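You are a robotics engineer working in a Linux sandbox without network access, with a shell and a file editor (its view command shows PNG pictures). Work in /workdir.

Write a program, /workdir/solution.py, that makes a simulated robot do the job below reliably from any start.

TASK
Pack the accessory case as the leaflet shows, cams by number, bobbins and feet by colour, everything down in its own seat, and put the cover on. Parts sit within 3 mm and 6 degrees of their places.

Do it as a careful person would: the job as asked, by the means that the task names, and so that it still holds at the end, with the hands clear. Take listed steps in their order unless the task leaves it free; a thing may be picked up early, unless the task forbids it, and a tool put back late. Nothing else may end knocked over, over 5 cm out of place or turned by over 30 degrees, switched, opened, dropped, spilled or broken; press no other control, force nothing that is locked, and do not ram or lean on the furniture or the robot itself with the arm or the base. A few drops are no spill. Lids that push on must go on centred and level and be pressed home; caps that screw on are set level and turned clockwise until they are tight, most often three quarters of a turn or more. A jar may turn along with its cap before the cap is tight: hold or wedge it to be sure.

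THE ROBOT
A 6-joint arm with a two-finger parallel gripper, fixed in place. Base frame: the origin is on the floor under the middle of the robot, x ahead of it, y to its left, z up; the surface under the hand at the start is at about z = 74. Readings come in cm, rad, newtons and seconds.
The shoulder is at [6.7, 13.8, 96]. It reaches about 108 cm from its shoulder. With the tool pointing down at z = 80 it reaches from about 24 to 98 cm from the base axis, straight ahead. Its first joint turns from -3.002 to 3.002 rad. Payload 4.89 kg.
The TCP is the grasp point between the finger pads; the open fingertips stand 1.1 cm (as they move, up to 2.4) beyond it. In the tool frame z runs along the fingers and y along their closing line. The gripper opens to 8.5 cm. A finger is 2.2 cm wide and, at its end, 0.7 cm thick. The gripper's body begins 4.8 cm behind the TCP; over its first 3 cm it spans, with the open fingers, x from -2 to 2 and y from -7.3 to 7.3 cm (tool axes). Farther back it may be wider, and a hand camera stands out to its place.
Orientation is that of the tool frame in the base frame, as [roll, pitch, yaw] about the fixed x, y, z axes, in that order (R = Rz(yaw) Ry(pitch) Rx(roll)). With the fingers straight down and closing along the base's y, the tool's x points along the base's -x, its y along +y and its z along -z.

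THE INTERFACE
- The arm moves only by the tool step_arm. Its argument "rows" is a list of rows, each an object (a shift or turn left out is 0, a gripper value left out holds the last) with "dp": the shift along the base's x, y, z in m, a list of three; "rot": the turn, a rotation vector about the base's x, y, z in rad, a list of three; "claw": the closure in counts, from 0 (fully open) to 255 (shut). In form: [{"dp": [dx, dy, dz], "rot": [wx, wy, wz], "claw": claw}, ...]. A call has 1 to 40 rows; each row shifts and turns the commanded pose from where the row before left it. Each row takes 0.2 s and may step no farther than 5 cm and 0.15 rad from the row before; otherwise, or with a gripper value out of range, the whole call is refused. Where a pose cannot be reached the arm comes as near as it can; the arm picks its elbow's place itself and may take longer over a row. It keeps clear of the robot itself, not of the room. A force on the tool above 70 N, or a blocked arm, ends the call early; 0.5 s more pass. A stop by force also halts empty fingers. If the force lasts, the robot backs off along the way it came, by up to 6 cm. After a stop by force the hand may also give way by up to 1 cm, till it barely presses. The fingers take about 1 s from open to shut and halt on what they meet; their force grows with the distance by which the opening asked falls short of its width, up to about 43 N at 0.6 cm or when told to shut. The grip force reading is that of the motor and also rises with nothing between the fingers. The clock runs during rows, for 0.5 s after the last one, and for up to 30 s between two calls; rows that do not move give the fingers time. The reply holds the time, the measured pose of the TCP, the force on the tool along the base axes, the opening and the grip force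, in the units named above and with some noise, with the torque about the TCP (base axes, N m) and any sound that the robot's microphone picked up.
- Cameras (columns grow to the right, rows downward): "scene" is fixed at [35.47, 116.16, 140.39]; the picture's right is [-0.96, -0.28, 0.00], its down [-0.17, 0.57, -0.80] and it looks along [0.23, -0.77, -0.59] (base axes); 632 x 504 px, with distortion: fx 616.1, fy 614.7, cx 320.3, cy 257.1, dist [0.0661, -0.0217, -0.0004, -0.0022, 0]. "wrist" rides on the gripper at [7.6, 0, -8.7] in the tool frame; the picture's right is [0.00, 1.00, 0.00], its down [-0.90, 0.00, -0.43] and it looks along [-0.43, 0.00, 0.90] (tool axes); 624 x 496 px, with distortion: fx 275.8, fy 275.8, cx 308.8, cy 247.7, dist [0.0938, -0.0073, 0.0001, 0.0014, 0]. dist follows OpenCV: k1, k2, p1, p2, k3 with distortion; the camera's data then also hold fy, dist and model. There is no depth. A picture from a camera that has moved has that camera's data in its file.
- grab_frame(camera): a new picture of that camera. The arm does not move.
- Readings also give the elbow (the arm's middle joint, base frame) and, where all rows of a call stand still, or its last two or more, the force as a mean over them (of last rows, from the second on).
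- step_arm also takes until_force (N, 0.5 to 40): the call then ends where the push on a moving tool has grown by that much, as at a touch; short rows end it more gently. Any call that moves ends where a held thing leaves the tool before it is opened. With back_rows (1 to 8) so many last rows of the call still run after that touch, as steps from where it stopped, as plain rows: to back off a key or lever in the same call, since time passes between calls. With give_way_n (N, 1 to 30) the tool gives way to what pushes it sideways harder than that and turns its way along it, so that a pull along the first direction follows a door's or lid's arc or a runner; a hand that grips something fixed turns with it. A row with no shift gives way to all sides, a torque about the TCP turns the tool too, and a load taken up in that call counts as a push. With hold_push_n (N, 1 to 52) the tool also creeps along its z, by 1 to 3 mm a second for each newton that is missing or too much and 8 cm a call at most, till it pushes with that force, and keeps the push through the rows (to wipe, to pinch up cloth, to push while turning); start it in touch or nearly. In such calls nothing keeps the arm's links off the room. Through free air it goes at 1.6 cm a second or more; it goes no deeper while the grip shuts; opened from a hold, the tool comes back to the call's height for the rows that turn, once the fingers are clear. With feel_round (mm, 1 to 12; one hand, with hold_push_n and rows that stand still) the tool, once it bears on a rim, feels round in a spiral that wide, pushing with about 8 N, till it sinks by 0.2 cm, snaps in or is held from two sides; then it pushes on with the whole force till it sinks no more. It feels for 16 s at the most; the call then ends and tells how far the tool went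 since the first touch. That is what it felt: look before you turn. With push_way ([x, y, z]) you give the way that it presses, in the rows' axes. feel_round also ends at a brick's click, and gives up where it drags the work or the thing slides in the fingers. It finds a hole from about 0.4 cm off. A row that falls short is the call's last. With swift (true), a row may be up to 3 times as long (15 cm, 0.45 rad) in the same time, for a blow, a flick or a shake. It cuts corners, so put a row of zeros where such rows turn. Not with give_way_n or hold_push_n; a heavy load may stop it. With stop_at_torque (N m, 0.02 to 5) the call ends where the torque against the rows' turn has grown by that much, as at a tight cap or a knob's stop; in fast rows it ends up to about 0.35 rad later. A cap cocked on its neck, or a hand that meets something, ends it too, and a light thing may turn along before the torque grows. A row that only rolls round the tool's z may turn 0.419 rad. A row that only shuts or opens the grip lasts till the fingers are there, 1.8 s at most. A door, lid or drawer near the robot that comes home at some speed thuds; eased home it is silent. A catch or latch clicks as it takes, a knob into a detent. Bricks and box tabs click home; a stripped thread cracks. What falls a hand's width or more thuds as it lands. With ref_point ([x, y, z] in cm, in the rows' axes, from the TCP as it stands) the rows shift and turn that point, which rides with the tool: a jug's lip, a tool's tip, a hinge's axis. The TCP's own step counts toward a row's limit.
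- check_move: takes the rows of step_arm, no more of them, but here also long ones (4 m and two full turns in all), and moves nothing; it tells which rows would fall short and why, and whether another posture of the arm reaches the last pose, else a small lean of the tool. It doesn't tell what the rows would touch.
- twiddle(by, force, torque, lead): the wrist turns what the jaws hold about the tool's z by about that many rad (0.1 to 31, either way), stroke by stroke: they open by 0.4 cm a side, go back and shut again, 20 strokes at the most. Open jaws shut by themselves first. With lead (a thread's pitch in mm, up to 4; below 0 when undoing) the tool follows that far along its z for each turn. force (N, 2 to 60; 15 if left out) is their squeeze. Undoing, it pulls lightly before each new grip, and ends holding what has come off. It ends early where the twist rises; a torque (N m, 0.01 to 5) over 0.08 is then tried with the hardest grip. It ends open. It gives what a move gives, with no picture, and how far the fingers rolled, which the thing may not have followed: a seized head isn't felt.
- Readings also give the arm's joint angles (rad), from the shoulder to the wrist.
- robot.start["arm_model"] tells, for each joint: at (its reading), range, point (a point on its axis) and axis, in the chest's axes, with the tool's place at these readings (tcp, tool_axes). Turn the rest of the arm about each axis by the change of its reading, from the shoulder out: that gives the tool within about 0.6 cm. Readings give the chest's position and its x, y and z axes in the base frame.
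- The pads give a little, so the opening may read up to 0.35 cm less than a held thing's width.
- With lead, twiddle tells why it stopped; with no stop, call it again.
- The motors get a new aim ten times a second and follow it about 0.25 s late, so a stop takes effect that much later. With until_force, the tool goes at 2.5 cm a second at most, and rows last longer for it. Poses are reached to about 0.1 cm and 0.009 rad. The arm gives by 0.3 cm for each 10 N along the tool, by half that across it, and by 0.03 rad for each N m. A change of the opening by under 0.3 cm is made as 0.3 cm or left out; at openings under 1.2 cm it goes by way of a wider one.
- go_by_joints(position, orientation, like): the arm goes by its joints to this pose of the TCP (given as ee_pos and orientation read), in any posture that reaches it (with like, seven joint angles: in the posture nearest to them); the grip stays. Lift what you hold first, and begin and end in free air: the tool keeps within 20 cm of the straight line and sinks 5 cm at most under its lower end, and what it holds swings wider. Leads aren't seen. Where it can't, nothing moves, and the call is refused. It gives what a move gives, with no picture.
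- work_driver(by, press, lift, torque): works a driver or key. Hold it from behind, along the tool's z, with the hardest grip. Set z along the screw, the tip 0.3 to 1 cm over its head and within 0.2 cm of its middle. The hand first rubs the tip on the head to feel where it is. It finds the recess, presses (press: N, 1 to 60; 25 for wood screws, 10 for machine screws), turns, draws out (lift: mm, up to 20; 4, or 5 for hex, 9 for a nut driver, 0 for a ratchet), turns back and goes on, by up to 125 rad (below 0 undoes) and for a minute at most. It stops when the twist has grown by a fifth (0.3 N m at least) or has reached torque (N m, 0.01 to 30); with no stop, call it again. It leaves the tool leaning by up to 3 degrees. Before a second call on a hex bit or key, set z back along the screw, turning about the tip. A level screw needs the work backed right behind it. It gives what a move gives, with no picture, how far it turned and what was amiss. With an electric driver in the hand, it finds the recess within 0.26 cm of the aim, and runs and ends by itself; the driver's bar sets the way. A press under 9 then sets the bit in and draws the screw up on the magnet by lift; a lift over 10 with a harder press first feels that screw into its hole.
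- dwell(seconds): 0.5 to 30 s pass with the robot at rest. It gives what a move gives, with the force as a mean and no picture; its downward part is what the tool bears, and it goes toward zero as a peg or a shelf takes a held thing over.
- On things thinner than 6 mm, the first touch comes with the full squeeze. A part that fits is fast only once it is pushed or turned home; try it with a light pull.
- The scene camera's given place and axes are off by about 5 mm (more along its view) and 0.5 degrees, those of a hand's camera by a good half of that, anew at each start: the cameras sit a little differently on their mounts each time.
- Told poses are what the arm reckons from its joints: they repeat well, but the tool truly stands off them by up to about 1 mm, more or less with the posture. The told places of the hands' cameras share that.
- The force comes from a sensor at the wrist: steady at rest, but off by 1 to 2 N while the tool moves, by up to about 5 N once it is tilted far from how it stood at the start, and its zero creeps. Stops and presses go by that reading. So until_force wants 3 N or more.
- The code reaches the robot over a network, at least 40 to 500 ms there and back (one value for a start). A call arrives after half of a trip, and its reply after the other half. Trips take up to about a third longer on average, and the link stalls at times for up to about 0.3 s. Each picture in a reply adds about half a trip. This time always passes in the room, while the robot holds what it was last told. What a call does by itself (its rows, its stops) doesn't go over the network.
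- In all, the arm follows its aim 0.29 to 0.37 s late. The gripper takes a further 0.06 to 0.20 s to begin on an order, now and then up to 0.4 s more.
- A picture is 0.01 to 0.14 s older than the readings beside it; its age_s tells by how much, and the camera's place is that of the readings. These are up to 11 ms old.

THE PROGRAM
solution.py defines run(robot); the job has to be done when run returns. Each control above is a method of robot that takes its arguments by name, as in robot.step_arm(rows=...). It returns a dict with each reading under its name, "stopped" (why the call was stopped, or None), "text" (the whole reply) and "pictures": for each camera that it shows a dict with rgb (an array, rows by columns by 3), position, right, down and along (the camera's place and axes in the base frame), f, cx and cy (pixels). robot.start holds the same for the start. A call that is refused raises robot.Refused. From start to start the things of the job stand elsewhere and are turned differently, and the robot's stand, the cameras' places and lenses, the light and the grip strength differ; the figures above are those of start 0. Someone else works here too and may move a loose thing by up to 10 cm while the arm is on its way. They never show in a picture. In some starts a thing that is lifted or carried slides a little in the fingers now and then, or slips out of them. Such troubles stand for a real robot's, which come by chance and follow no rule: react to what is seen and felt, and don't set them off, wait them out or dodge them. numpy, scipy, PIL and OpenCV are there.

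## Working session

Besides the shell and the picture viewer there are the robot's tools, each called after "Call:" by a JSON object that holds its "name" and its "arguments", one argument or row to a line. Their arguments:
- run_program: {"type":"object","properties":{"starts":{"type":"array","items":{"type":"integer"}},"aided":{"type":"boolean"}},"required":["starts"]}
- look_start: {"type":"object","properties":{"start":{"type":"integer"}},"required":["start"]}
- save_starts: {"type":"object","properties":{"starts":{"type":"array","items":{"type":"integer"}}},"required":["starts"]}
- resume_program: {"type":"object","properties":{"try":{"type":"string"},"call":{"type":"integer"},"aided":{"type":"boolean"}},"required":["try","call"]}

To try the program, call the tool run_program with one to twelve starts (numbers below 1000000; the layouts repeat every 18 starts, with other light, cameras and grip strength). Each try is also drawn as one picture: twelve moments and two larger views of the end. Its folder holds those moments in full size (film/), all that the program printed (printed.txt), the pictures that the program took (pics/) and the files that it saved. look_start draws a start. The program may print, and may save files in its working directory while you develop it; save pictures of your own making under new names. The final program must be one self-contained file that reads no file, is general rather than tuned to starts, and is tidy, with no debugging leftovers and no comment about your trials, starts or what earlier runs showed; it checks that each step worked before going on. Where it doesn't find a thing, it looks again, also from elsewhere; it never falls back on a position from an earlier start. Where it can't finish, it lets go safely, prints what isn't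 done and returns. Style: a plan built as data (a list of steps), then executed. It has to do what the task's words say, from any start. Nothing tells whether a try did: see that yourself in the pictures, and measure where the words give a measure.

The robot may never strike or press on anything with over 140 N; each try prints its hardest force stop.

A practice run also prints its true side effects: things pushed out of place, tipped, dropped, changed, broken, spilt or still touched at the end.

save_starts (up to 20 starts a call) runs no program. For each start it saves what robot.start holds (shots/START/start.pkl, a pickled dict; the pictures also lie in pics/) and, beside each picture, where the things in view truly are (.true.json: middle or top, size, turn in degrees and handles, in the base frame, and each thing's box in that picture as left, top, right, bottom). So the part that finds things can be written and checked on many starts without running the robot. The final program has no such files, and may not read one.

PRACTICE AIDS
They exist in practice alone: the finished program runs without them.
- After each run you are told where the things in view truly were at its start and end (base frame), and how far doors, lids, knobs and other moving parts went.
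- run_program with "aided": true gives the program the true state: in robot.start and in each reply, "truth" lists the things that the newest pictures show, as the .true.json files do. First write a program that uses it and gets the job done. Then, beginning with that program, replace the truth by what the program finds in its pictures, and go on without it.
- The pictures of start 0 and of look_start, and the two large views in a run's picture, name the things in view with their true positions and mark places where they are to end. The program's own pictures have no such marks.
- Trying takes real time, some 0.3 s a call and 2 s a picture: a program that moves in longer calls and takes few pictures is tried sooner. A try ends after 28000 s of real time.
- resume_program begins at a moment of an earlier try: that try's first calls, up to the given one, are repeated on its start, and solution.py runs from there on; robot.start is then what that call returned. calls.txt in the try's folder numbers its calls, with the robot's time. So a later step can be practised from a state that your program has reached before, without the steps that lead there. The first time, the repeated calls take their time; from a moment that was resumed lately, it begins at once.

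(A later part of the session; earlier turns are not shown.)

Call:
{"name": "run_program", "arguments": {
  "starts": [360,361,362,363,364,365,366,367,368,369,370,371]
}}

```text
start 360: the program ran to its end; ended at 887 s after 396 calls; force stops 0; side effects: none; picture: runs/029_start360/film.png
truly, at the start (base frame, cm): stitch cam middle [71.0, 15.5, 76.2], turned -90.0 degrees; stitch cam middle [64.5, 22.5, 76.2], turned -90.0 degrees; stitch cam middle [64.5, 8.5, 76.2], turned -90.0 degrees; stitch cam middle [58.0, 15.5, 76.2], turned -90.0 degrees; stitch cam middle [71.0, 22.5, 76.2], turned -90.0 degrees; wound bobbin middle [58.0, 8.5, 76.2], turned -90.0 degrees; wound bobbin middle [58.0, 22.5, 76.2], turned -90.0 degrees; wound bobbin middle [71.0, 8.5, 76.2], turned -90.0 degrees; wound bobbin middle [64.5, 15.5, 76.2], turned -90.0 degrees; zigzag foot middle [53.1, 52.1, 75.2], turned 3.0 degrees; roller foot middle [61.0, 59.5, 76.4], turned 90.0 degrees; glide foot middle [50.4, 26.9, 75.2], turned 120.0 degrees; waxed thread reel middle [78.3, 36.9, 77.3], turned 149.0 degrees; oiler middle [82.1, 12.0, 77.8], turned 130.0 degrees; needle tube middle [83.7, 2.8, 77.7], turned 132.0 degrees; race brush middle [59.5, 73.5, 75.9], turned 0.0 degrees
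truly, at the end (base frame, cm): accessory case cover middle [64.5, 38.9, 80.8], turned -90.0 degrees
The case is packed and its cover is on.

start 361: the program ran to its end; ended at 959 s after 522 calls; force stops 0; side effects: none; picture: runs/029_start361/film.png
truly, at the start (base frame, cm): stitch cam middle [81.0, -4.5, 76.2], turned -90.0 degrees; stitch cam middle [74.5, 2.5, 76.2], turned -90.0 degrees; stitch cam middle [74.5, -11.5, 76.2], turned -90.0 degrees; stitch cam middle [68.0, -4.5, 76.2], turned -90.0 degrees; stitch cam middle [81.0, 2.5, 76.2], turned -90.0 degrees; wound bobbin middle [68.0, -11.5, 76.2], turned -90.0 degrees; wound bobbin middle [68.0, 2.5, 76.2], turned -90.0 degrees; wound bobbin middle [81.0, -11.5, 76.2], turned -90.0 degrees; wound bobbin middle [74.5, -4.5, 76.2], turned -90.0 degrees; zigzag foot middle [61.8, 25.8, 74.6], turned 122.0 degrees; roller foot middle [66.4, 46.9, 76.4], turned 87.0 degrees; glide foot middle [61.6, 31.0, 75.2], turned -48.0 degrees; waxed thread reel middle [92.4, -0.4, 77.3], turned 41.0 degrees; oiler middle [86.3, -4.7, 77.8], turned 150.0 degrees; needle tube middle [95.4, -13.9, 77.7], turned -11.0 degrees; race brush middle [70.7, 44.2, 75.9], turned -93.0 degrees
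truly, at the end (base frame, cm): accessory case cover middle [74.5, 19.0, 80.8], turned -90.0 degrees; folded blue shorts middle [52.0, -52.2, 76.3], turned -90.0 degrees; blue shorts middle [74.6, -34.5, 77.1], its own corners (two of the hem, then the upper outer ends) [[73.4, -40.2, 74.5], [73.8, -29.2, 74.5], [76.6, -30.5, 77.3], [78.7, -30.6, 74.5]], the middle of its top edge [72.6, -25.3, 77.8], 25% lying open
brush: stopped in row 9: the held thing left the tool; the commanded pose is now the measured one
The case is packed and its cover is on.

start 362: the program ran to its end; ended at 727 s after 360 calls; force stops 0; side effects: none; picture: runs/029_start362/film.png
truly, at the start (base frame, cm): stitch cam middle [66.0, 5.5, 76.2], turned -90.0 degrees; stitch cam middle [59.5, 12.5, 76.2], turned -90.0 degrees; stitch cam middle [59.5, -1.5, 76.2], turned -90.0 degrees; stitch cam middle [53.0, 5.5, 76.2], turned -90.0 degrees; stitch cam middle [66.0, 12.5, 76.2], turned -90.0 degrees; wound bobbin middle [53.0, -1.5, 76.2], turned -90.0 degrees; wound bobbin middle [53.0, 12.5, 76.2], turned -90.0 degrees; wound bobbin middle [66.0, -1.5, 76.2], turned -90.0 degrees; wound bobbin middle [59.5, 5.5, 76.2], turned -90.0 degrees; zigzag foot middle [44.6, 37.7, 75.2], turned 8.0 degrees; roller foot middle [47.9, 25.5, 75.2], turned -137.0 degrees; glide foot middle [52.0, 65.5, 76.4], turned -143.0 degrees; waxed thread reel middle [75.4, 25.3, 77.3], turned 39.0 degrees; oiler middle [76.8, 0.0, 77.8], turned -12.0 degrees; needle tube middle [79.0, -7.2, 77.7], turned 131.0 degrees; race brush middle [44.9, 41.8, 74.7], turned 173.0 degrees
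truly, at the end (base frame, cm): accessory case cover middle [59.5, 29.0, 80.8], turned -90.0 degrees; accessory case base middle [59.5, 29.0, 77.7], turned -90.0 degrees; accessory case board middle [65.0, 29.0, 75.2], turned -90.0 degrees; accessory case leaflet middle [90.5, 29.0, 87.3], turned -90.0 degrees
The case is packed and its cover is on.

start 363: the program ran to its end; ended at 802 s after 404 calls; force stops 0; side effects: none; picture: runs/029_start363/film.png
truly, at the start (base frame, cm): stitch cam middle [81.0, 10.5, 76.2], turned -90.0 degrees; stitch cam middle [74.5, 17.5, 76.2], turned -90.0 degrees; stitch cam middle [74.5, 3.5, 76.2], turned -90.0 degrees; stitch cam middle [68.0, 10.5, 76.2], turned -90.0 degrees; stitch cam middle [81.0, 17.5, 76.2], turned -90.0 degrees; wound bobbin middle [68.0, 3.5, 76.2], turned -90.0 degrees; wound bobbin middle [68.0, 17.5, 76.2], turned -90.0 degrees; wound bobbin middle [81.0, 3.5, 76.2], turned -90.0 degrees; wound bobbin middle [74.5, 10.5, 76.2], turned -90.0 degrees; zigzag foot middle [71.4, 53.9, 76.4], turned -36.0 degrees; roller foot middle [69.1, 48.2, 76.4], turned -7.0 degrees; glide foot middle [61.9, 45.0, 75.2], turned 58.0 degrees; waxed thread reel middle [87.9, 29.3, 77.3], turned 8.0 degrees; oiler middle [94.1, 5.6, 77.8], turned 77.0 degrees; needle tube middle [78.5, -0.4, 77.7], turned -61.0 degrees; race brush middle [67.7, 70.6, 75.9], turned 56.0 degrees
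truly, at the end (base frame, cm): accessory case cover middle [74.5, 34.1, 80.8], turned -90.0 degrees; accessory case base middle [74.5, 34.0, 77.7], turned -90.0 degrees
brass foot: the fingers did not get it
The case is packed and its cover is on.

start 364: the program ran to its end; ended at 953 s after 409 calls; force stops 0; side effects: none; picture: runs/029_start364/film.png
truly, at the start (base frame, cm): stitch cam middle [71.0, 10.5, 76.2], turned -90.0 degrees; stitch cam middle [64.5, 17.5, 76.2], turned -90.0 degrees; stitch cam middle [64.5, 3.5, 76.2], turned -90.0 degrees; stitch cam middle [58.0, 10.5, 76.2], turned -90.0 degrees; stitch cam middle [71.0, 17.5, 76.2], turned -90.0 degrees; wound bobbin middle [58.0, 3.5, 76.2], turned -90.0 degrees; wound bobbin middle [58.0, 17.5, 76.2], turned -90.0 degrees; wound bobbin middle [71.0, 3.5, 76.2], turned -90.0 degrees; wound bobbin middle [64.5, 10.5, 76.2], turned -90.0 degrees; zigzag foot middle [61.5, 63.5, 76.4], turned 134.0 degrees; roller foot middle [54.7, 40.7, 76.4], turned 29.0 degrees; glide foot middle [51.9, 29.9, 75.2], turned 110.0 degrees; waxed thread reel middle [75.8, 39.1, 77.3], turned 40.0 degrees; oiler middle [88.4, 9.5, 75.2], turned -88.0 degrees; needle tube middle [69.0, -3.7, 77.7], turned 101.0 degrees; race brush middle [56.9, 68.3, 75.9], turned 171.0 degrees
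truly, at the end (base frame, cm): accessory case cover middle [64.5, 34.0, 80.8], turned -90.0 degrees; accessory case base middle [64.5, 34.0, 77.7], turned -90.0 degrees; blue shorts middle [64.6, -19.5, 77.1], its own corners (two of the hem, then the upper outer ends) [[63.4, -25.2, 74.5], [63.8, -14.2, 74.5], [66.6, -15.5, 77.3], [68.7, -15.6, 74.5]], the middle of its top edge [62.6, -10.3, 77.8], 25% lying open; accessory case board middle [70.0, 34.0, 75.2], turned -90.0 degrees; grey mending basket middle [66.0, -19.4, 77.0], turned -90.0 degrees
The case is packed and its cover is on.

start 365: the program ran to its end; ended at 841 s after 408 calls; force stops 0; side effects: none; picture: runs/029_start365/film.png
truly, at the start (base frame, cm): stitch cam middle [71.0, 15.5, 76.2], turned -90.0 degrees; stitch cam middle [64.5, 22.5, 76.2], turned -90.0 degrees; stitch cam middle [64.5, 8.5, 76.2], turned -90.0 degrees; stitch cam middle [58.0, 15.5, 76.2], turned -90.0 degrees; stitch cam middle [71.0, 22.5, 76.2], turned -90.0 degrees; wound bobbin middle [58.0, 8.5, 76.2], turned -90.0 degrees; wound bobbin middle [58.0, 22.5, 76.2], turned -90.0 degrees; wound bobbin middle [71.0, 8.5, 76.2], turned -90.0 degrees; wound bobbin middle [64.5, 15.5, 76.2], turned -90.0 degrees; zigzag foot middle [51.5, 53.9, 75.2], turned -70.0 degrees; roller foot middle [56.2, 69.4, 76.4], turned 89.0 degrees; glide foot middle [50.1, 34.6, 75.2], turned 41.0 degrees; waxed thread reel middle [78.7, 25.6, 77.3], turned 113.0 degrees; oiler middle [82.3, 7.1, 77.8], turned 159.0 degrees; needle tube middle [83.0, 12.5, 77.7], turned -154.0 degrees; race brush middle [57.5, 59.2, 75.9], turned 24.0 degrees
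truly, at the end (base frame, cm): accessory case cover middle [64.5, 39.0, 80.8], turned -90.0 degrees; accessory case base middle [64.5, 39.0, 77.7], turned -90.0 degrees; accessory case board middle [70.0, 39.0, 75.2], turned -90.0 degrees
The case is packed and its cover is on.

start 366: the program ran to its end; ended at 920 s after 443 calls; force stops 0; side effects: none; picture: runs/029_start366/film.png
truly, at the start (base frame, cm): stitch cam middle [81.0, 10.5, 76.2], turned -90.0 degrees; stitch cam middle [74.5, 17.5, 76.2], turned -90.0 degrees; stitch cam middle [74.5, 3.5, 76.2], turned -90.0 degrees; stitch cam middle [68.0, 10.5, 76.2], turned -90.0 degrees; stitch cam middle [81.0, 17.5, 76.2], turned -90.0 degrees; wound bobbin middle [68.0, 3.5, 76.2], turned -90.0 degrees; wound bobbin middle [68.0, 17.5, 76.2], turned -90.0 degrees; wound bobbin middle [81.0, 3.5, 76.2], turned -90.0 degrees; wound bobbin middle [74.5, 10.5, 76.2], turned -90.0 degrees; zigzag foot middle [60.9, 48.7, 75.2], turned 81.0 degrees; roller foot middle [67.9, 61.8, 76.4], turned -48.0 degrees; glide foot middle [62.2, 39.7, 75.2], turned 146.0 degrees; waxed thread reel middle [92.3, 23.5, 77.3], turned -60.0 degrees; oiler middle [77.8, -3.4, 77.8], turned -99.0 degrees; needle tube middle [98.0, 9.6, 74.7], turned -91.0 degrees; race brush middle [67.6, 71.1, 75.9], turned 36.0 degrees
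truly, at the end (base frame, cm): accessory case cover middle [74.5, 34.0, 80.8], turned -90.0 degrees; accessory case base middle [74.5, 34.0, 77.7], turned -90.0 degrees
needle tube: there is no free way
The case is packed and its cover is on.

start 367: the program ran to its end; ended at 861 s after 398 calls; force stops 0; side effects: none; picture: runs/029_start367/film.png
truly, at the start (base frame, cm): stitch cam middle [76.0, 10.5, 76.2], turned -90.0 degrees; stitch cam middle [69.5, 17.5, 76.2], turned -90.0 degrees; stitch cam middle [69.5, 3.5, 76.2], turned -90.0 degrees; stitch cam middle [63.0, 10.5, 76.2], turned -90.0 degrees; stitch cam middle [76.0, 17.5, 76.2], turned -90.0 degrees; wound bobbin middle [63.0, 3.5, 76.2], turned -90.0 degrees; wound bobbin middle [63.0, 17.5, 76.2], turned -90.0 degrees; wound bobbin middle [76.0, 3.5, 76.2], turned -90.0 degrees; wound bobbin middle [69.5, 10.5, 76.2], turned -90.0 degrees; zigzag foot middle [56.4, 27.3, 75.5], turned 101.0 degrees; roller foot middle [63.3, 48.3, 76.4], turned -3.0 degrees; glide foot middle [56.6, 50.9, 75.2], turned 165.0 degrees; waxed thread reel middle [84.7, 30.1, 77.3], turned 58.0 degrees; oiler middle [85.7, 3.4, 77.8], turned -54.0 degrees; needle tube middle [79.4, 0.5, 77.7], turned 58.0 degrees; race brush middle [62.1, 68.0, 75.9], turned 72.0 degrees
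truly, at the end (base frame, cm): accessory case cover middle [69.5, 34.0, 80.8], turned -90.0 degrees
The case is packed and its cover is on.

start 368: the program ran to its end; ended at 1015 s after 416 calls; force stops 0; side effects: none; picture: runs/029_start368/film.png
truly, at the start (base frame, cm): stitch cam middle [66.0, 15.5, 76.2], turned -90.0 degrees; stitch cam middle [59.5, 22.5, 76.2], turned -90.0 degrees; stitch cam middle [59.5, 8.5, 76.2], turned -90.0 degrees; stitch cam middle [53.0, 15.5, 76.2], turned -90.0 degrees; stitch cam middle [66.0, 22.5, 76.2], turned -90.0 degrees; wound bobbin middle [53.0, 8.5, 76.2], turned -90.0 degrees; wound bobbin middle [53.0, 22.5, 76.2], turned -90.0 degrees; wound bobbin middle [66.0, 8.5, 76.2], turned -90.0 degrees; wound bobbin middle [59.5, 15.5, 76.2], turned -90.0 degrees; zigzag foot middle [43.1, 46.8, 75.2], turned -174.0 degrees; roller foot middle [44.5, 39.7, 75.2], turned 1.0 degrees; glide foot middle [51.0, 72.2, 76.4], turned -177.0 degrees; waxed thread reel middle [71.0, 32.4, 77.3], turned 41.0 degrees; oiler middle [79.3, 4.5, 77.8], turned 157.0 degrees; needle tube middle [59.3, 2.0, 77.7], turned -95.0 degrees; race brush middle [46.8, 55.6, 74.7], turned 74.0 degrees
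truly, at the end (base frame, cm): accessory case cover middle [59.5, 39.0, 80.8], turned -90.0 degrees; accessory case base middle [59.5, 39.0, 77.7], turned -90.0 degrees; accessory case board middle [65.0, 39.0, 75.2], turned -90.0 degrees
reel: it is not where it was
The case is packed and its cover is on.

start 369: the program ran to its end; ended at 828 s after 406 calls; force stops 0; side effects: none; picture: runs/029_start369/film.png
truly, at the start (base frame, cm): stitch cam middle [76.0, 5.5, 76.2], turned -90.0 degrees; stitch cam middle [69.5, 12.5, 76.2], turned -90.0 degrees; stitch cam middle [69.5, -1.5, 76.2], turned -90.0 degrees; stitch cam middle [63.0, 5.5, 76.2], turned -90.0 degrees; stitch cam middle [76.0, 12.5, 76.2], turned -90.0 degrees; wound bobbin middle [63.0, -1.5, 76.2], turned -90.0 degrees; wound bobbin middle [63.0, 12.5, 76.2], turned -90.0 degrees; wound bobbin middle [76.0, -1.5, 76.2], turned -90.0 degrees; wound bobbin middle [69.5, 5.5, 76.2], turned -90.0 degrees; zigzag foot middle [66.3, 50.1, 76.4], turned -54.0 degrees; roller foot middle [63.4, 57.4, 76.4], turned -90.0 degrees; glide foot middle [57.4, 34.5, 75.2], turned -99.0 degrees; waxed thread reel middle [87.3, 19.4, 77.3], turned -126.0 degrees; oiler middle [89.8, -2.0, 77.8], turned -14.0 degrees; needle tube middle [85.2, 5.6, 77.7], turned -92.0 degrees; race brush middle [63.5, 63.2, 75.9], turned 56.0 degrees
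truly, at the end (base frame, cm): accessory case cover middle [69.5, 29.0, 80.8], turned -90.0 degrees; folded blue shorts middle [47.0, -42.2, 76.3], turned -90.0 degrees; blue shorts middle [69.6, -24.5, 77.1], its own corners (two of the hem, then the upper outer ends) [[68.4, -30.2, 74.5], [68.8, -19.2, 74.5], [71.6, -20.5, 77.3], [73.7, -20.6, 74.5]], the middle of its top edge [67.6, -15.3, 77.8], 25% lying open; folded blue shorts middle [45.6, -43.0, 74.7], turned -91.0 degrees
teal bobbin: stopped in row 8: the held thing left the tool; the commanded pose is now the measured one
The case is packed and its cover is on.

start 370: the program ran to its end; ended at 810 s after 419 calls; force stops 0; side effects: none; picture: runs/029_start370/film.png
truly, at the start (base frame, cm): stitch cam middle [81.0, 5.5, 76.2], turned -90.0 degrees; stitch cam middle [74.5, 12.5, 76.2], turned -90.0 degrees; stitch cam middle [74.5, -1.5, 76.2], turned -90.0 degrees; stitch cam middle [68.0, 5.5, 76.2], turned -90.0 degrees; stitch cam middle [81.0, 12.5, 76.2], turned -90.0 degrees; wound bobbin middle [68.0, -1.5, 76.2], turned -90.0 degrees; wound bobbin middle [68.0, 12.5, 76.2], turned -90.0 degrees; wound bobbin middle [81.0, -1.5, 76.2], turned -90.0 degrees; wound bobbin middle [74.5, 5.5, 76.2], turned -90.0 degrees; zigzag foot middle [61.8, 30.8, 74.6], turned -163.0 degrees; roller foot middle [58.1, 28.0, 75.2], turned -67.0 degrees; glide foot middle [60.7, 14.7, 75.2], turned -10.0 degrees; waxed thread reel middle [91.8, 39.4, 77.3], turned -2.0 degrees; oiler middle [77.3, -8.3, 77.8], turned 0.0 degrees; needle tube middle [88.8, 4.8, 77.7], turned -173.0 degrees; race brush middle [66.5, 58.8, 75.9], turned 96.0 degrees
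truly, at the end (base frame, cm): accessory case cover middle [74.5, 29.0, 80.8], turned -90.0 degrees; blue shorts middle [74.6, -24.5, 77.1], its own corners (two of the hem, then the upper outer ends) [[73.4, -30.3, 74.5], [73.8, -19.2, 74.5], [76.6, -20.6, 77.3], [78.7, -20.6, 74.5]], the middle of its top edge [72.6, -15.3, 77.8], 25% lying open; grey mending basket middle [76.0, -24.4, 77.0], turned -90.0 degrees
The case is packed and its cover is on.

start 371: the program ran to its end; ended at 822 s after 384 calls; force stops 0; side effects: none; picture: runs/029_start371/film.png
truly, at the start (base frame, cm): stitch cam middle [81.0, 0.5, 76.2], turned -90.0 degrees; stitch cam middle [74.5, 7.5, 76.2], turned -90.0 degrees; stitch cam middle [74.5, -6.5, 76.2], turned -90.0 degrees; stitch cam middle [68.0, 0.5, 76.2], turned -90.0 degrees; stitch cam middle [81.0, 7.5, 76.2], turned -90.0 degrees; wound bobbin middle [68.0, -6.5, 76.2], turned -90.0 degrees; wound bobbin middle [68.0, 7.5, 76.2], turned -90.0 degrees; wound bobbin middle [81.0, -6.5, 76.2], turned -90.0 degrees; wound bobbin middle [74.5, 0.5, 76.2], turned -90.0 degrees; zigzag foot middle [60.8, 36.1, 75.2], turned 52.0 degrees; roller foot middle [70.7, 48.6, 76.4], turned 0.0 degrees; glide foot middle [63.4, 30.4, 75.2], turned -173.0 degrees; waxed thread reel middle [89.2, 32.8, 77.3], turned -77.0 degrees; oiler middle [77.6, -13.8, 77.8], turned -40.0 degrees; needle tube middle [91.8, -2.0, 77.7], turned 34.0 degrees; race brush middle [69.7, 40.0, 75.9], turned -43.0 degrees
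truly, at the end (base frame, cm): accessory case cover middle [74.5, 24.0, 80.8], turned -90.0 degrees; accessory case base middle [74.5, 24.0, 77.7], turned -90.0 degrees; accessory case board middle [80.0, 24.0, 75.2], turned -90.0 degrees; blue shorts middle [74.6, -29.5, 77.1], its own corners (two of the hem, then the upper outer ends) [[73.4, -35.2, 74.5], [73.8, -24.2, 74.5], [76.6, -25.5, 77.3], [78.7, -25.6, 74.5]], the middle of its top edge [72.6, -20.3, 77.8], 25% lying open; grey mending basket middle [76.0, -29.4, 77.0], turned -90.0 degrees
The case is packed and its cover is on.
```

```bash
cd /workdir; cat src/p7_planner.py src/p9_packer.py tail_z.py
```

```text
# ------------------------------------------------------------------------------- choosing a grip

@dataclass
class Transfer:
    """One grip that takes a thing to a goal.

    approach: the tool's pose in the thing's frame before the fingers close, and opening their gap then.
    hold: the thing's pose in the tool frame once they have closed.
    goal: its pose at the end, in the frame of the thing named by onto.
    """
    kind: Kind
    grip: Grip
    approach: np.ndarray
    opening: float
    hold: np.ndarray
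    goal: np.ndarray
    onto: str


ALL_ROUND = np.arange(24) * np.pi / 12


def usual_grasps(kind):
    """(cost, grip, tool pose in the thing's frame) for the thing's own grips, turned all about the closing line."""
    for number, grip in enumerate(kind.grips):
        for y in [turn(Z * angle) @ X for angle in ALL_ROUND] if grip.axis is None else (grip.axis, -grip.axis):
            for z in (turn(y * angle) @ -Z for angle in ALL_ROUND):
                place = grip.point + z * (grip.depth - tip_reach(grip.width))
                yield 0.3 * number, grip, pose(place, np.c_[np.cross(y, z), y, z])


def rough_grasps(kind, T):
    """The same for grips from above on any piece of the thing as it lies, where the pads meet it on opposite sides."""
    thinnest = np.ptp(kind.shape.vertices, axis=0).min()
    for yaw, lean in itertools.product(ALL_ROUND, (0, 0.3, -0.3, 0.6, -0.6)):
        frame = pose(kind.shape.centre_of_mass, T[:3, :3].T @ turn(Z * yaw) @ turn(Y * lean) @ DOWN)
        skin = carry(inv(frame), kind.shape.skin)
        for aside, depth in itertools.product(np.arange(-4, 5) * 0.6, (0.45, 0.7, 1.0, 1.4, 2.0)):
            piece = skin[abs(skin[:, 0] - aside) < PAD_HALF + 0.1]
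            tip = piece[:, 2].min(initial=99) + depth
            piece = piece[piece[:, 2] < tip]
            width = float(np.ptp(piece[:, 1])) if len(piece) else 0
            if 0.6 < width < OPEN_GAP - 1:
                across = piece[:, 1].min() + width / 2
                left, right = (piece[side * (piece[:, 1] - across) > width / 2 - 0.07, ::2] for side in (1, -1))
                bite = tip - max(left[:, 1].min(), right[:, 1].min())
                margin = PAD_HALF - max(abs(side[:, 0] - aside).min() for side in (left, right))
                skew = norm(left[:, None] - right).min() / width
                if bite > 0.3 and margin > 0.3 and skew < 0.5:
                    cost = max(0, 1 - bite) ** 2 + 0.5 * (PAD_HALF - margin) + 2 * skew + 0.15 * (abs(aside) + width)
                    squeeze = max(0, width - thinnest) + kind.grips[0].squeeze
                    grip = Grip(carry(frame, (aside, across, tip - bite)), frame[:3, 1], width, bite, squeeze, True)
                    yield cost, grip, frame @ pose((aside, across, tip - tip_reach(width)))


class Planner:
    """Chooses transfers.

    failed maps a thing's name to the transfers that did not work, visited to the places where it has lain.
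    """

    RELEASE = 0.55
    SHIFTS = np.array(sorted(corners((0, -0.3, 0.3, -0.6, 0.6, -0.9, 0.9), (0,), -np.arange(6) * 0.15), key=norm))
    SKEWS = [(0,), (0.26, -0.26, 0.52, -0.52, 0.78, -0.78)]

    def __init__(self, world):
        self.world, self.risks = world, {}
        self.failed, self.visited = defaultdict(list), defaultdict(list)

    def options(self, kind, T, grasps, attitudes, most_lean):
        """(cost, grip, tool pose in the thing's frame, attitude at the end) for the grasps that suit both attitudes."""
        for base, grip, G in grasps:
            if -T[2, :3] @ G[:3, 2] < np.cos(most_lean) or abs(T[2, :3] @ G[:3, 1]) > 0.6:
                continue
            half = grip.width / 2 + 0.8
            shifts = self.SHIFTS[:1] if grip.rough else self.SHIFTS[-self.SHIFTS[:, 2] < grip.depth]
            tips = carry(G, corners((-PAD_HALF, PAD_HALF), (-half, half), (tip_reach(grip.width),)) + shifts[:, None])
            base += 0.02 * norm(rotvec(inv(self.world.arm.aim) @ T @ G))
            base -= 0.1 * (kind.shape.middle - grip.point) @ G[:3, 0]
            for old in self.failed[kind.name]:
                base += 0.4 * np.exp(-(norm(rotvec(inv(G) @ old.approach)) / 0.4) ** 2)
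            for extra, end in attitudes(G):
                ups = np.array([T[2, :3], end[2, :3]])
                leans, slants = np.arccos(np.clip(-ups @ G[:3, 2], -1, 1)), abs(ups @ G[:3, 1])
                if leans.max() <= most_lean and slants.max() <= 0.6:
                    cost = base + extra + leans ** 2 @ (1, 1.5) + 3 * slants @ slants
                    clear = ((tips @ ups.T).min(1) > (kind.shape.vertices @ ups.T).min(0) + 0.12).all(1)
                    for shift in shifts[clear][:5]:
                        yield cost + 0.4 * shift @ shift, grip, G @ pose(shift), end

    def risk(self, tool, gap, load=None, skip=()):
        """A cost for how near the hand comes to things, here and on its way down; infinite where it cannot come."""
        key = (tuple(tool.round(2).ravel()), gap, skip)
        if key not in self.risks:
            risk = 0
            for up, wanted in ((0, 0.25), (1.0, 0.65), (3.0, 0.65)):
                if risk < np.inf:
                    room = self.world.clearance(hand_shape(gap), shifted(tool, Z * up), skip, wanted)
                    risk += 0.4 * (1 - room / wanted) ** 2 if room > 0.12 else np.inf
            ends = (self.world.raised(tool, gap, load, 2), tool)
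            if risk < np.inf and any(self.world.reaches(T) is None for T in ends):
                risk = np.inf
            self.risks[key] = risk
        return self.risks[key]

    def prospect(self, kind, T):
        """A cost for how little room the leaning hand will have to stand up a thing that is laid down at T."""
        if kind.rights_itself(T) or abs(T[2, 2]) > 0.99:
            return 0
        grip = kind.grips[0]
        leaning = turn(Z * np.arctan2(-T[1, 2], -T[0, 2])) @ turn(Y * -0.85) @ DOWN
        tool = pose(carry(T, grip.point) + Z * 0.8 - 2 * leaning[:, 2], leaning)
        visits = sum(norm(place - T[:3, 3]) < 5 for place in self.visited[kind.name])
        return min(2, self.risk(tool, grip.width + 2.5, None, (kind.name,))) + 0.4 * visits

    def approach(self, T, grip, G, skews):
        """The risk, the approach and the opening that suit a grasp best; the pads undo a skew as they close."""
        best, point = (np.inf, None, None), carry(T, grip.point)
        for skew, room in itertools.product(skews, (1.4, 1.0, 0.65)):
            if best[0] > abs(skew) + 0.05:
                tool = pose(point, turn(Z * skew)) @ shifted(T @ G, -point)
                gap = min(OPEN_GAP, grip.width + room)
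                best = min(best, (abs(skew) + self.risk(tool, gap), inv(T) @ tool, gap), key=lambda item: item[0])
        return best

    def transfer(self, kind, options, places, onto, skews):
        """The best transfer among the options, or None. places(attitude) gives the costs and poses at the end."""
        T, best, least = self.world.pose(kind.name), None, np.inf
        for cost, grip, G, attitude in sorted(options, key=lambda item: item[0]):
            if cost >= least:
                break
            hold = inv(G)
            if hand_shape(grip.width + 0.3).distance(carry(hold, kind.shape.skin)).min() < 0.08:
                continue
            if grip.rough and self.world.clearance(hand_shape(grip.width), T @ G, (kind.name,), 0.1) < 0.1:
                continue
            risk, approach, opening = self.approach(T, grip, G, skews)
            if cost + risk >= least or self.world.reaches(self.world.raised(T @ G, 0, (kind.shape, hold), 3)) is None:
                continue
            ends = [(extra + 0.02 * norm(rotvec(inv(T) @ end)), end) for extra, end in places(attitude)]
            for extra, end in sorted(ends, key=lambda item: item[0]):
                if cost + risk + extra >= least:
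                    break
                total = cost + risk + extra + self.prospect(kind, end)
                if total < least:
                    total += self.risk(end @ G, grip.width + self.RELEASE, (kind.shape, hold), (kind.name,))
                if total < least:
                    best = Transfer(kind, grip, approach, opening, hold, inv(self.world.pose(onto)) @ end, onto)
                    least = total - 0.03
        return best

    def to_pose(self, kind, goal, onto, skews):
        """A transfer to a pose in the frame of the tray or the board."""
        ends = [(0, end) for end in kind.twins(self.world.pose(onto) @ goal)]
        options = self.options(kind, self.world.pose(kind.name), usual_grasps(kind), lambda G: ends, 0.6)
        return self.transfer(kind, options, lambda end: [(0, about_middle(kind, end, np.r_[0, 0, 0, Z * spin]))
                                                         for spin in (ALL_ROUND if kind.spins else [0])], onto, skews)

    def to_rest(self, kind, spots, rough, skews):
        """A transfer to a free spot of the board, where the thing stands upright or can be stood up the next time."""
        T, board = self.world.pose(kind.name), self.world.pose("board")

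        def attitudes(G):
            for lean in [0] if rough else np.arange(-6, 7) * 0.175:
                end = kind.grounded(turn(Y * lean) @ DOWN @ G[:3, :3].T)
                if rough:
                    yield 0, end
                elif kind.rights_itself(end):
                    yield 1.5 * kind.tilt(end) ** 2, end
                elif kind.off_rest(end) < 0.2:
                    yield 3 + 2 * kind.tilt(end), end

        def places(attitude):
            for (number, spot), spin in itertools.product(enumerate(spots), ALL_ROUND):
                tried = sum(old.onto == "board" and norm(old.goal[:3, 3] - spot) < 5 for old in self.failed[kind.name])
                yield 0.05 * number + 0.15 * tried, board @ pose(spot, turn(Z * spin)) @ attitude

        grasps = rough_grasps(kind, T) if rough else usual_grasps(kind)
        return self.transfer(kind, self.options(kind, T, grasps, attitudes, 1.15), places, "board", skews)

    def first(self, ways):
        self.risks = {}
        for way, *arguments in ways:
            found = way(*arguments)
            if found:
                return found
        raise Trouble("no grip fits")

    def plan(self, kind, spots, roughly):
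        """The next transfer for a part: to its seat if it stands upright, else to a rest that is better than its own.

        Where no grip fits, it is a transfer that takes a neighbour out of the way.
        """
        T = self.world.pose(kind.name)
        self.visited[kind.name].append(T[:3, 3])
        usual = []
        for skews in self.SKEWS:
            if kind.tilt(T) < 0.1:
                usual.append((self.to_pose, kind, kind.seat, "tray", skews))
            usual.append((self.to_rest, kind, spots, False, skews))
        rough = [(self.to_rest, kind, spots, True, self.SKEWS[0])]
        gaps = {name: shape.distance(carry(inv(P) @ T, kind.shape.skin)).min()
                for name, (shape, P) in self.world.things.items() if name in PARTS and name != kind.name}
        aside = [(self.to_rest, KINDS[name], spots, anyhow, self.SKEWS[0])
                 for name in sorted(gaps, key=gaps.get) if gaps[name] < 2.5 for anyhow in (False, True)]
        return self.first((rough + usual if roughly else usual + rough) + aside)

    def plan_cover(self, goal, onto):
        return self.first([(self.to_pose, KINDS["cover"], goal, onto, skews) for skews in self.SKEWS])


# ------------------------------------------------------------------------------------- the packer

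def gripped(kind, tool, T, hold):
    """The pose that a thing at T takes when the pads have centred it and turned its faces to theirs."""
    relative = inv(tool) @ T
    middle = carry(relative, kind.shape.middle)
    middle[1] = carry(hold, kind.shape.middle)[1]
    R = turn(Y * rotvec(relative[:3, :3] @ hold[:3, :3].T)[1]) @ hold[:3, :3]
    return tool @ pose(middle - R @ kind.shape.middle, R)


def next_offset(misses, spread):
    """The sideways offset that most likely finds a narrow opening, given those at which a thing stood on its rim."""
    grid = corners(*[np.linspace(-3, 3, 25) * spread] * 2, (0,))
    chance = np.exp(-norm(grid) / spread)
    for miss in misses:
        chance *= 1 - 0.85 * np.exp(-(abs(grid - miss)[:, :2].max(1) / spread) ** 4)
    return grid[(np.exp(-(abs(grid[:, None] - grid).max(-1) / spread) ** 4) @ chance).argmax()]


class Packer(Scout):
    """Does the steps of the plan. cover_place is where the cover stood, in the board's frame; goes counts the tries."""

    TRIES, COVER_TRIES = 15, 6
    PRESS, PULL = 22, 2.4

    def __init__(self, robot):
        super().__init__(robot)
        self.planner = Planner(self.world)
        self.home, self.cover_place, self.goes = self.arm.aim, None, Counter()

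    def rise(self):
        self.arm.move(self.world.hover(self.arm.aim, self.arm.gap, self.load), 1.5)

    def holds(self, grip):
        return self.arm.gap > max(0, grip.width - grip.squeeze) + 0.15

    def hover_over(self, kind, transfer):
        """Bring the open hand over a thing. Returns the thing's pose as a picture from there shows it."""
        T = self.world.pose(kind.name)
        self.arm.fingers(transfer.opening)
        self.travel(self.world.hover(T @ transfer.approach, transfer.opening))
        view = self.look()
        self.watch_cover(view)
        if transfer.grip.rough:
            return T
        seen, share = self.finder.track(kind, [view], T)
        apart, angle = kind.difference(seen, T)
        if share < Finder.SEEN or apart > 0.6 or angle > 0.25:
            raise Trouble("it is not where it was")
        self.world.put(kind.name, kind.shape, seen)
        return seen

    def grasp(self, kind, transfer, T):
        """Close the fingers on the thing at T. Returns its pose in the tool frame, as a picture shows it."""
        grip, tool = transfer.grip, T @ transfer.approach
        self.arm.move(shifted(tool, Z * (self.arm.aim - tool)[2, 3]))
        self.arm.feel(tool, 6)
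        if self.arm.tool[2, 3] - tool[2, 3] > (0.7 if grip.rough else 0.3):
            raise Trouble("the hand met something on its way down")
        self.arm.fingers(grip.width - grip.squeeze)
        hold, got = transfer.hold, self.holds(grip)
        if got and not grip.rough:
            view = self.look()
            held, share = self.finder.track(kind, [view], gripped(kind, view.tool, tool @ hold, hold),
                                            (4, 3, 2, 1.5), FIXED)
            hold, got = inv(view.tool) @ held, share > Finder.LIKELY and abs(self.arm.gap - grip.width + 0.15) < 0.4
        if not got:
            self.arm.fingers(transfer.opening)
            raise Trouble("the fingers did not get it")
        return hold

    def pick(self, kind, transfer):
        T = self.hover_over(kind, transfer)
        unloaded = self.arm.force[2]
        self.load = (kind.shape, self.grasp(kind, transfer, T))
        self.world.drop(kind.name)
        if kind.stand and abs(T[2, 3] - self.world.pose("board")[2, 3] - kind.stand) < 0.1 and T[2, 2] > 0.99:
            self.world.put(f"{kind.name}'s stand", STAND, T)
        self.arm.feel(shifted(self.arm.aim, Z * 1.0), 12)
        if not self.holds(transfer.grip):
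            raise Trouble("the fingers did not keep it")
        if kind.name in PARTS and unloaded - self.arm.force[2] > self.PULL:
            self.arm.feel(T @ transfer.approach, 6)
            self.release(kind, transfer.grip, T)
            raise Trouble("it does not come free")

    def follow_load(self, kind, grip, view, has_slid=False):
        """Check in a picture that the thing is still held, and note how it has slid. Returns whether it has.

        Once it has slid, smaller signs of a further slide are believed.
        """
        hold = self.load[1]
        pivot, down = carry(hold, grip.point), -view.tool[2, :3]

        def slid(x):
            return pose(pivot + x[0] * X + x[1] * Y + x[2] * down, turn(x[3:])) @ shifted(hold, -pivot)

        def best_fit(spread, reaches, tilts):
            fits = [fit_edges([sighting], spread, reaches, (0, 0, drop, 0, tilt, 0))
                    for drop in (0, 0.3, 0.6, 0.9) for tilt in tilts]
            return max(fits, key=lambda fit: fit[1] - 0.05 * norm(fit[0]))[:2]

        sighting = Sighting(view, kind.shape, lambda x: (view.camera, view.tool @ slid(x)))
        if kind.name == "cover":
            x, share = best_fit([0.3, 0.2, 0.4, 0.02, 0.15, 0.02], (8, 6, 4, 3, 2, 1.5), (0, 0.15, -0.15))
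        else:
            x = np.zeros(6)
            _, share, count = fit_edges([sighting], [0.03, 0.03] + [FIXED] * 4, (2, 1.5))
            for give, tilts, gain in ((FIXED, (0,), 0.08), (0.2, (0, 0.15, -0.15), 0.12 if count > 70 else 0.25)):
                moved, better = best_fit([0.03, 0.03, 0.5, FIXED, give, FIXED], (4, 3, 2, 1.5), tilts)
                marked = moved[2] > 0.15 or abs(moved[4]) > 0.075
                if better > share + gain and marked or better > share + gain / 2 and has_slid:
                    x, share = moved, better
        if share < 0.25 or not self.holds(grip):
            raise Trouble("it has slipped in the fingers")
        self.load = (kind.shape, slid(x))
        return x.any()

    def lower(self, kind, tool):
        """Lower the held thing by touch till the tool has this pose. Returns how far above that it stopped."""
        above = shifted(tool, Z * (kind.entry + 0.35))
        self.arm.move(shifted(tool, Z * max(kind.entry + 0.35, (self.arm.aim - tool)[2, 3])))
        if not self.arm.feel(above, 6):
            self.arm.settle(above)
            force, stride = (4.5, 0.07) if kind.entry < 0.5 else (7, 0.15)
            self.arm.feel(shifted(self.arm.aim, -Z * (kind.entry + 0.6)), force, stride)
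        return self.arm.tool[2, 3] - tool[2, 3]

    def probe(self, kind, goal, misses):
        """Lower the held thing to its goal. If it comes to stand on a rim, note where, and lift it off again.

        Returns how far above the goal it stopped, and whether that is inside the seat.
        """
        offset = next_offset(misses, 0.07 if kind.entry < 0.5 else 0.11)
        short = self.lower(kind, shifted(goal @ inv(self.load[1]), offset))
        inside = short < np.clip(kind.entry - 0.5, 0.2, 1.0)
        if not inside:
            misses.append(carry(self.arm.tool @ self.load[1], kind.shape.middle) - carry(goal, kind.shape.middle))
            self.arm.move(shifted(self.arm.aim, Z * max(0.5, kind.entry + 0.7 - short)), 0.4)
        return short, inside

    def release(self, kind, grip, T, rooms=()):
        """Let go of the thing, which should now be at T, by the first of the rooms that the hand has, and rise."""
        width = self.arm.gap + 0.2 if grip.rough else max(grip.width, self.arm.gap)
        free = [room for room in rooms if self.world.clearance(hand_shape(width + room), self.arm.tool) > 0.1]
        self.arm.fingers(width + (free + [Planner.RELEASE])[0])
        self.load = None
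        self.world.put(kind.name, kind.shape, T)
        self.doubt(kind)
        self.arm.feel(shifted(self.arm.aim, Z * 1.5), 12)
        self.rise()

    def insert(self, kind, transfer):
        """Put the held part into its seat."""
        goal, has_slid, misses, blocked = self.world.pose("tray") @ transfer.goal, False, [], 0
        for _ in range(12):
            if norm((goal @ inv(self.load[1]) - self.arm.aim)[:2, 3]) > 1.5:
                self.travel(self.world.hover(goal @ inv(self.load[1]), self.arm.gap, self.load))
            view = self.look()
            if self.follow_load(kind, transfer.grip, view, has_slid):
                has_slid, misses = True, []
            self.follow_tray([view], unless_within=0.12 if misses else 0)
            goal = self.world.pose("tray") @ transfer.goal
            if norm((goal @ inv(self.load[1]) - self.arm.aim)[:2, 3]) <= 1.5:
                short, inside = self.probe(kind, goal, misses)
                if inside:
                    break
                blocked += short > kind.entry + 0.4
                if blocked == 3:
                    raise Trouble("something is in its way")
        else:
            raise Trouble("it does not go into its seat")
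        self.release(kind, transfer.grip, goal)
        view = self.look()
        self.watch_cover(view)
        self.follow_tray([view])
        if short < 0.13 and not has_slid:
            self.confirm(kind, [view])

    def cap(self, kind, transfer):
        """Put the held cover on and press it home."""
        goal, misses = self.world.pose("tray") @ transfer.goal, []
        self.travel(self.world.hover(goal @ inv(self.load[1]), self.arm.gap, self.load))
        for _ in range(8):
            self.follow_load(kind, transfer.grip, self.look())
            short, inside = self.probe(kind, goal, misses)
            if inside:
                self.arm.feel(shifted(self.arm.aim, -Z * 1.3), self.PRESS, 0.12)
                return self.release(kind, transfer.grip, goal)
            if short > kind.entry + 1.0:
                break
        raise Trouble("it does not go onto the tray")

    def set_down(self, kind, grip, goal):
        """Lower the held thing by touch to a pose on the board."""
        self.travel(self.world.hover(goal @ inv(self.load[1]), self.arm.gap, self.load))
        self.arm.feel(shifted(goal @ inv(self.load[1]), -Z * 0.4), 4)
        self.release(kind, grip, goal, (3.0, 2.0, 1.2))

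    def recover(self, kind, grip, origin):
        """After a trouble: set down what is still held, take the hand up, and doubt where the thing is."""
        self.doubt(kind)
        if self.load is not None:
            board, back = self.world.pose("board"), (origin - self.arm.tool[:3, 3])[:2]
            overrun = min(6, norm(back)) if self.arm.reading["stopped"] else 0
            self.doubts[kind.name] = np.r_[self.arm.tool[:2, 3] + unit(back) * overrun, board[2, 3] + 1]
            self.arm.call([{}])
            if self.holds(grip):
                resting = kind.grounded((inv(board) @ self.arm.aim @ self.load[1])[:3, :3])
                for goal in ([self.cover_place] if kind.name == "cover" else
                             [shifted(resting, spot) for spot in self.free_spots(kind)]):
                    if self.load is not None and self.holds(grip):
                        with contextlib.suppress(Trouble):
                            self.set_down(kind, grip, board @ goal)
            if self.load is not None and self.holds(grip):
                self.arm.feel(shifted(self.arm.aim, Z * (board[2, 3] - BOARD_HEIGHT - self.arm.aim[2, 3])), 4)
                self.release(kind, grip, self.arm.tool @ self.load[1])
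            self.load = None
        self.rise()

    def bring(self, transfer):
        """Do one transfer, and find where the thing has ended. Returns whether the fingers got hold of it."""
        kind = transfer.kind
        origin, got = self.world.pose(kind.name)[:3, 3], False
        try:
            self.pick(kind, transfer)
            got = True
            if transfer.onto == "board":
                self.set_down(kind, transfer.grip, self.world.pose("board") @ transfer.goal)
            elif kind.name == "cover":
                self.cap(kind, transfer)
            else:
                self.insert(kind, transfer)
        except Trouble as trouble:
            print(f"{kind.name}: {trouble}")
            self.planner.failed[kind.name].append(transfer)
            self.recover(kind, transfer.grip, origin)
        self.seek(kind)
        return got

    def pack(self, name):
        """Bring one part to its seat, in as many goes as it takes."""
        kind, misses = KINDS[name], 0
        self.seek(kind)
        while not self.in_seat(kind):
            self.goes[name] += 1
            if self.goes[name] > self.TRIES:
                raise Trouble("it would not go to its seat")
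            self.seek(KINDS["cover"])
            T = self.world.pose(name)
            awkward = self.vague.get(name, False) or (self.world.over_tray(T[:3, 3], 0) and kind.tilt(T) > 0.7)
            transfer = self.planner.plan(kind, self.free_spots(kind), awkward != (misses % 3 == 2))
            misses = 0 if self.bring(transfer) else misses + 1
            if transfer.kind is not kind:
                self.doubt(kind)
                self.seek(kind)

    def check_parts(self):
        """Look at the packed tray from three sides, and pack anew what is not down in its seat."""
        for rounds_left in (2, 1, 0):
            views = self.look_at_tray(22, [(0.6, 0.5), (2.5, 0.5), (1.57, 0.1)])
            self.follow_tray(views)
            missing = [name for name in PARTS if not self.confirm(KINDS[name], views)]
            if not missing:
                return
            for name in missing * (rounds_left > 0):
                with contextlib.suppress(Trouble):
                    self.pack(name)
        raise Trouble("not in its seat: " + ", ".join(missing))

    def close(self):
        """Put the cover on; after a failed go, put it aside and check the parts again."""
        cover = KINDS["cover"]
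        self.seek(cover)
        self.cover_place = inv(self.world.pose("board")) @ self.world.pose("cover")
        for go in range(self.COVER_TRIES):
            if self.world.over_tray(self.world.pose("cover")[:3, 3], 6):
                self.bring(self.planner.plan_cover(self.cover_place, "board"))
            else:
                if go > 0:
                    self.check_parts()
                self.bring(self.planner.plan_cover(cover.seat, "tray"))
            if self.in_seat(cover):
                return
        raise Trouble("it would not go on")

    def withdraw(self):
        """Take the hand back up to where it began."""
        self.travel(self.home)


# --------------------------------------------------------------------------------------- the plan

@dataclass
class Step:
    """needs: the title of an earlier step that must have worked."""
    title: str
    action: callable
    arguments: tuple = ()
    needs: str = None


PLAN = [
    Step("find the case", Packer.find_case),
    Step("find the parts", Packer.find_parts, needs="find the case"),
    *[Step(f"pack the {name}", Packer.pack, (name,), needs="find the parts") for name in PARTS],
    Step("check the parts", Packer.check_parts, needs="find the parts"),
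    Step("put the cover on", Packer.close, needs="check the parts"),
    Step("take the hand away", Packer.withdraw, needs="find the case"),
]


def run(robot):
    packer, done = Packer(robot), {None}
    for step in PLAN:
        try:
            if step.needs in done:
                step.action(packer, *step.arguments)
                done.add(step.title)
        except Trouble as trouble:
            print(f"Could not {step.title}: {trouble}")
    left = [name for name, kind in KINDS.items() if not packer.in_seat(kind)]
    print("Not done: " + ", ".join(left) if left else "The case is packed and its cover is on.")
```

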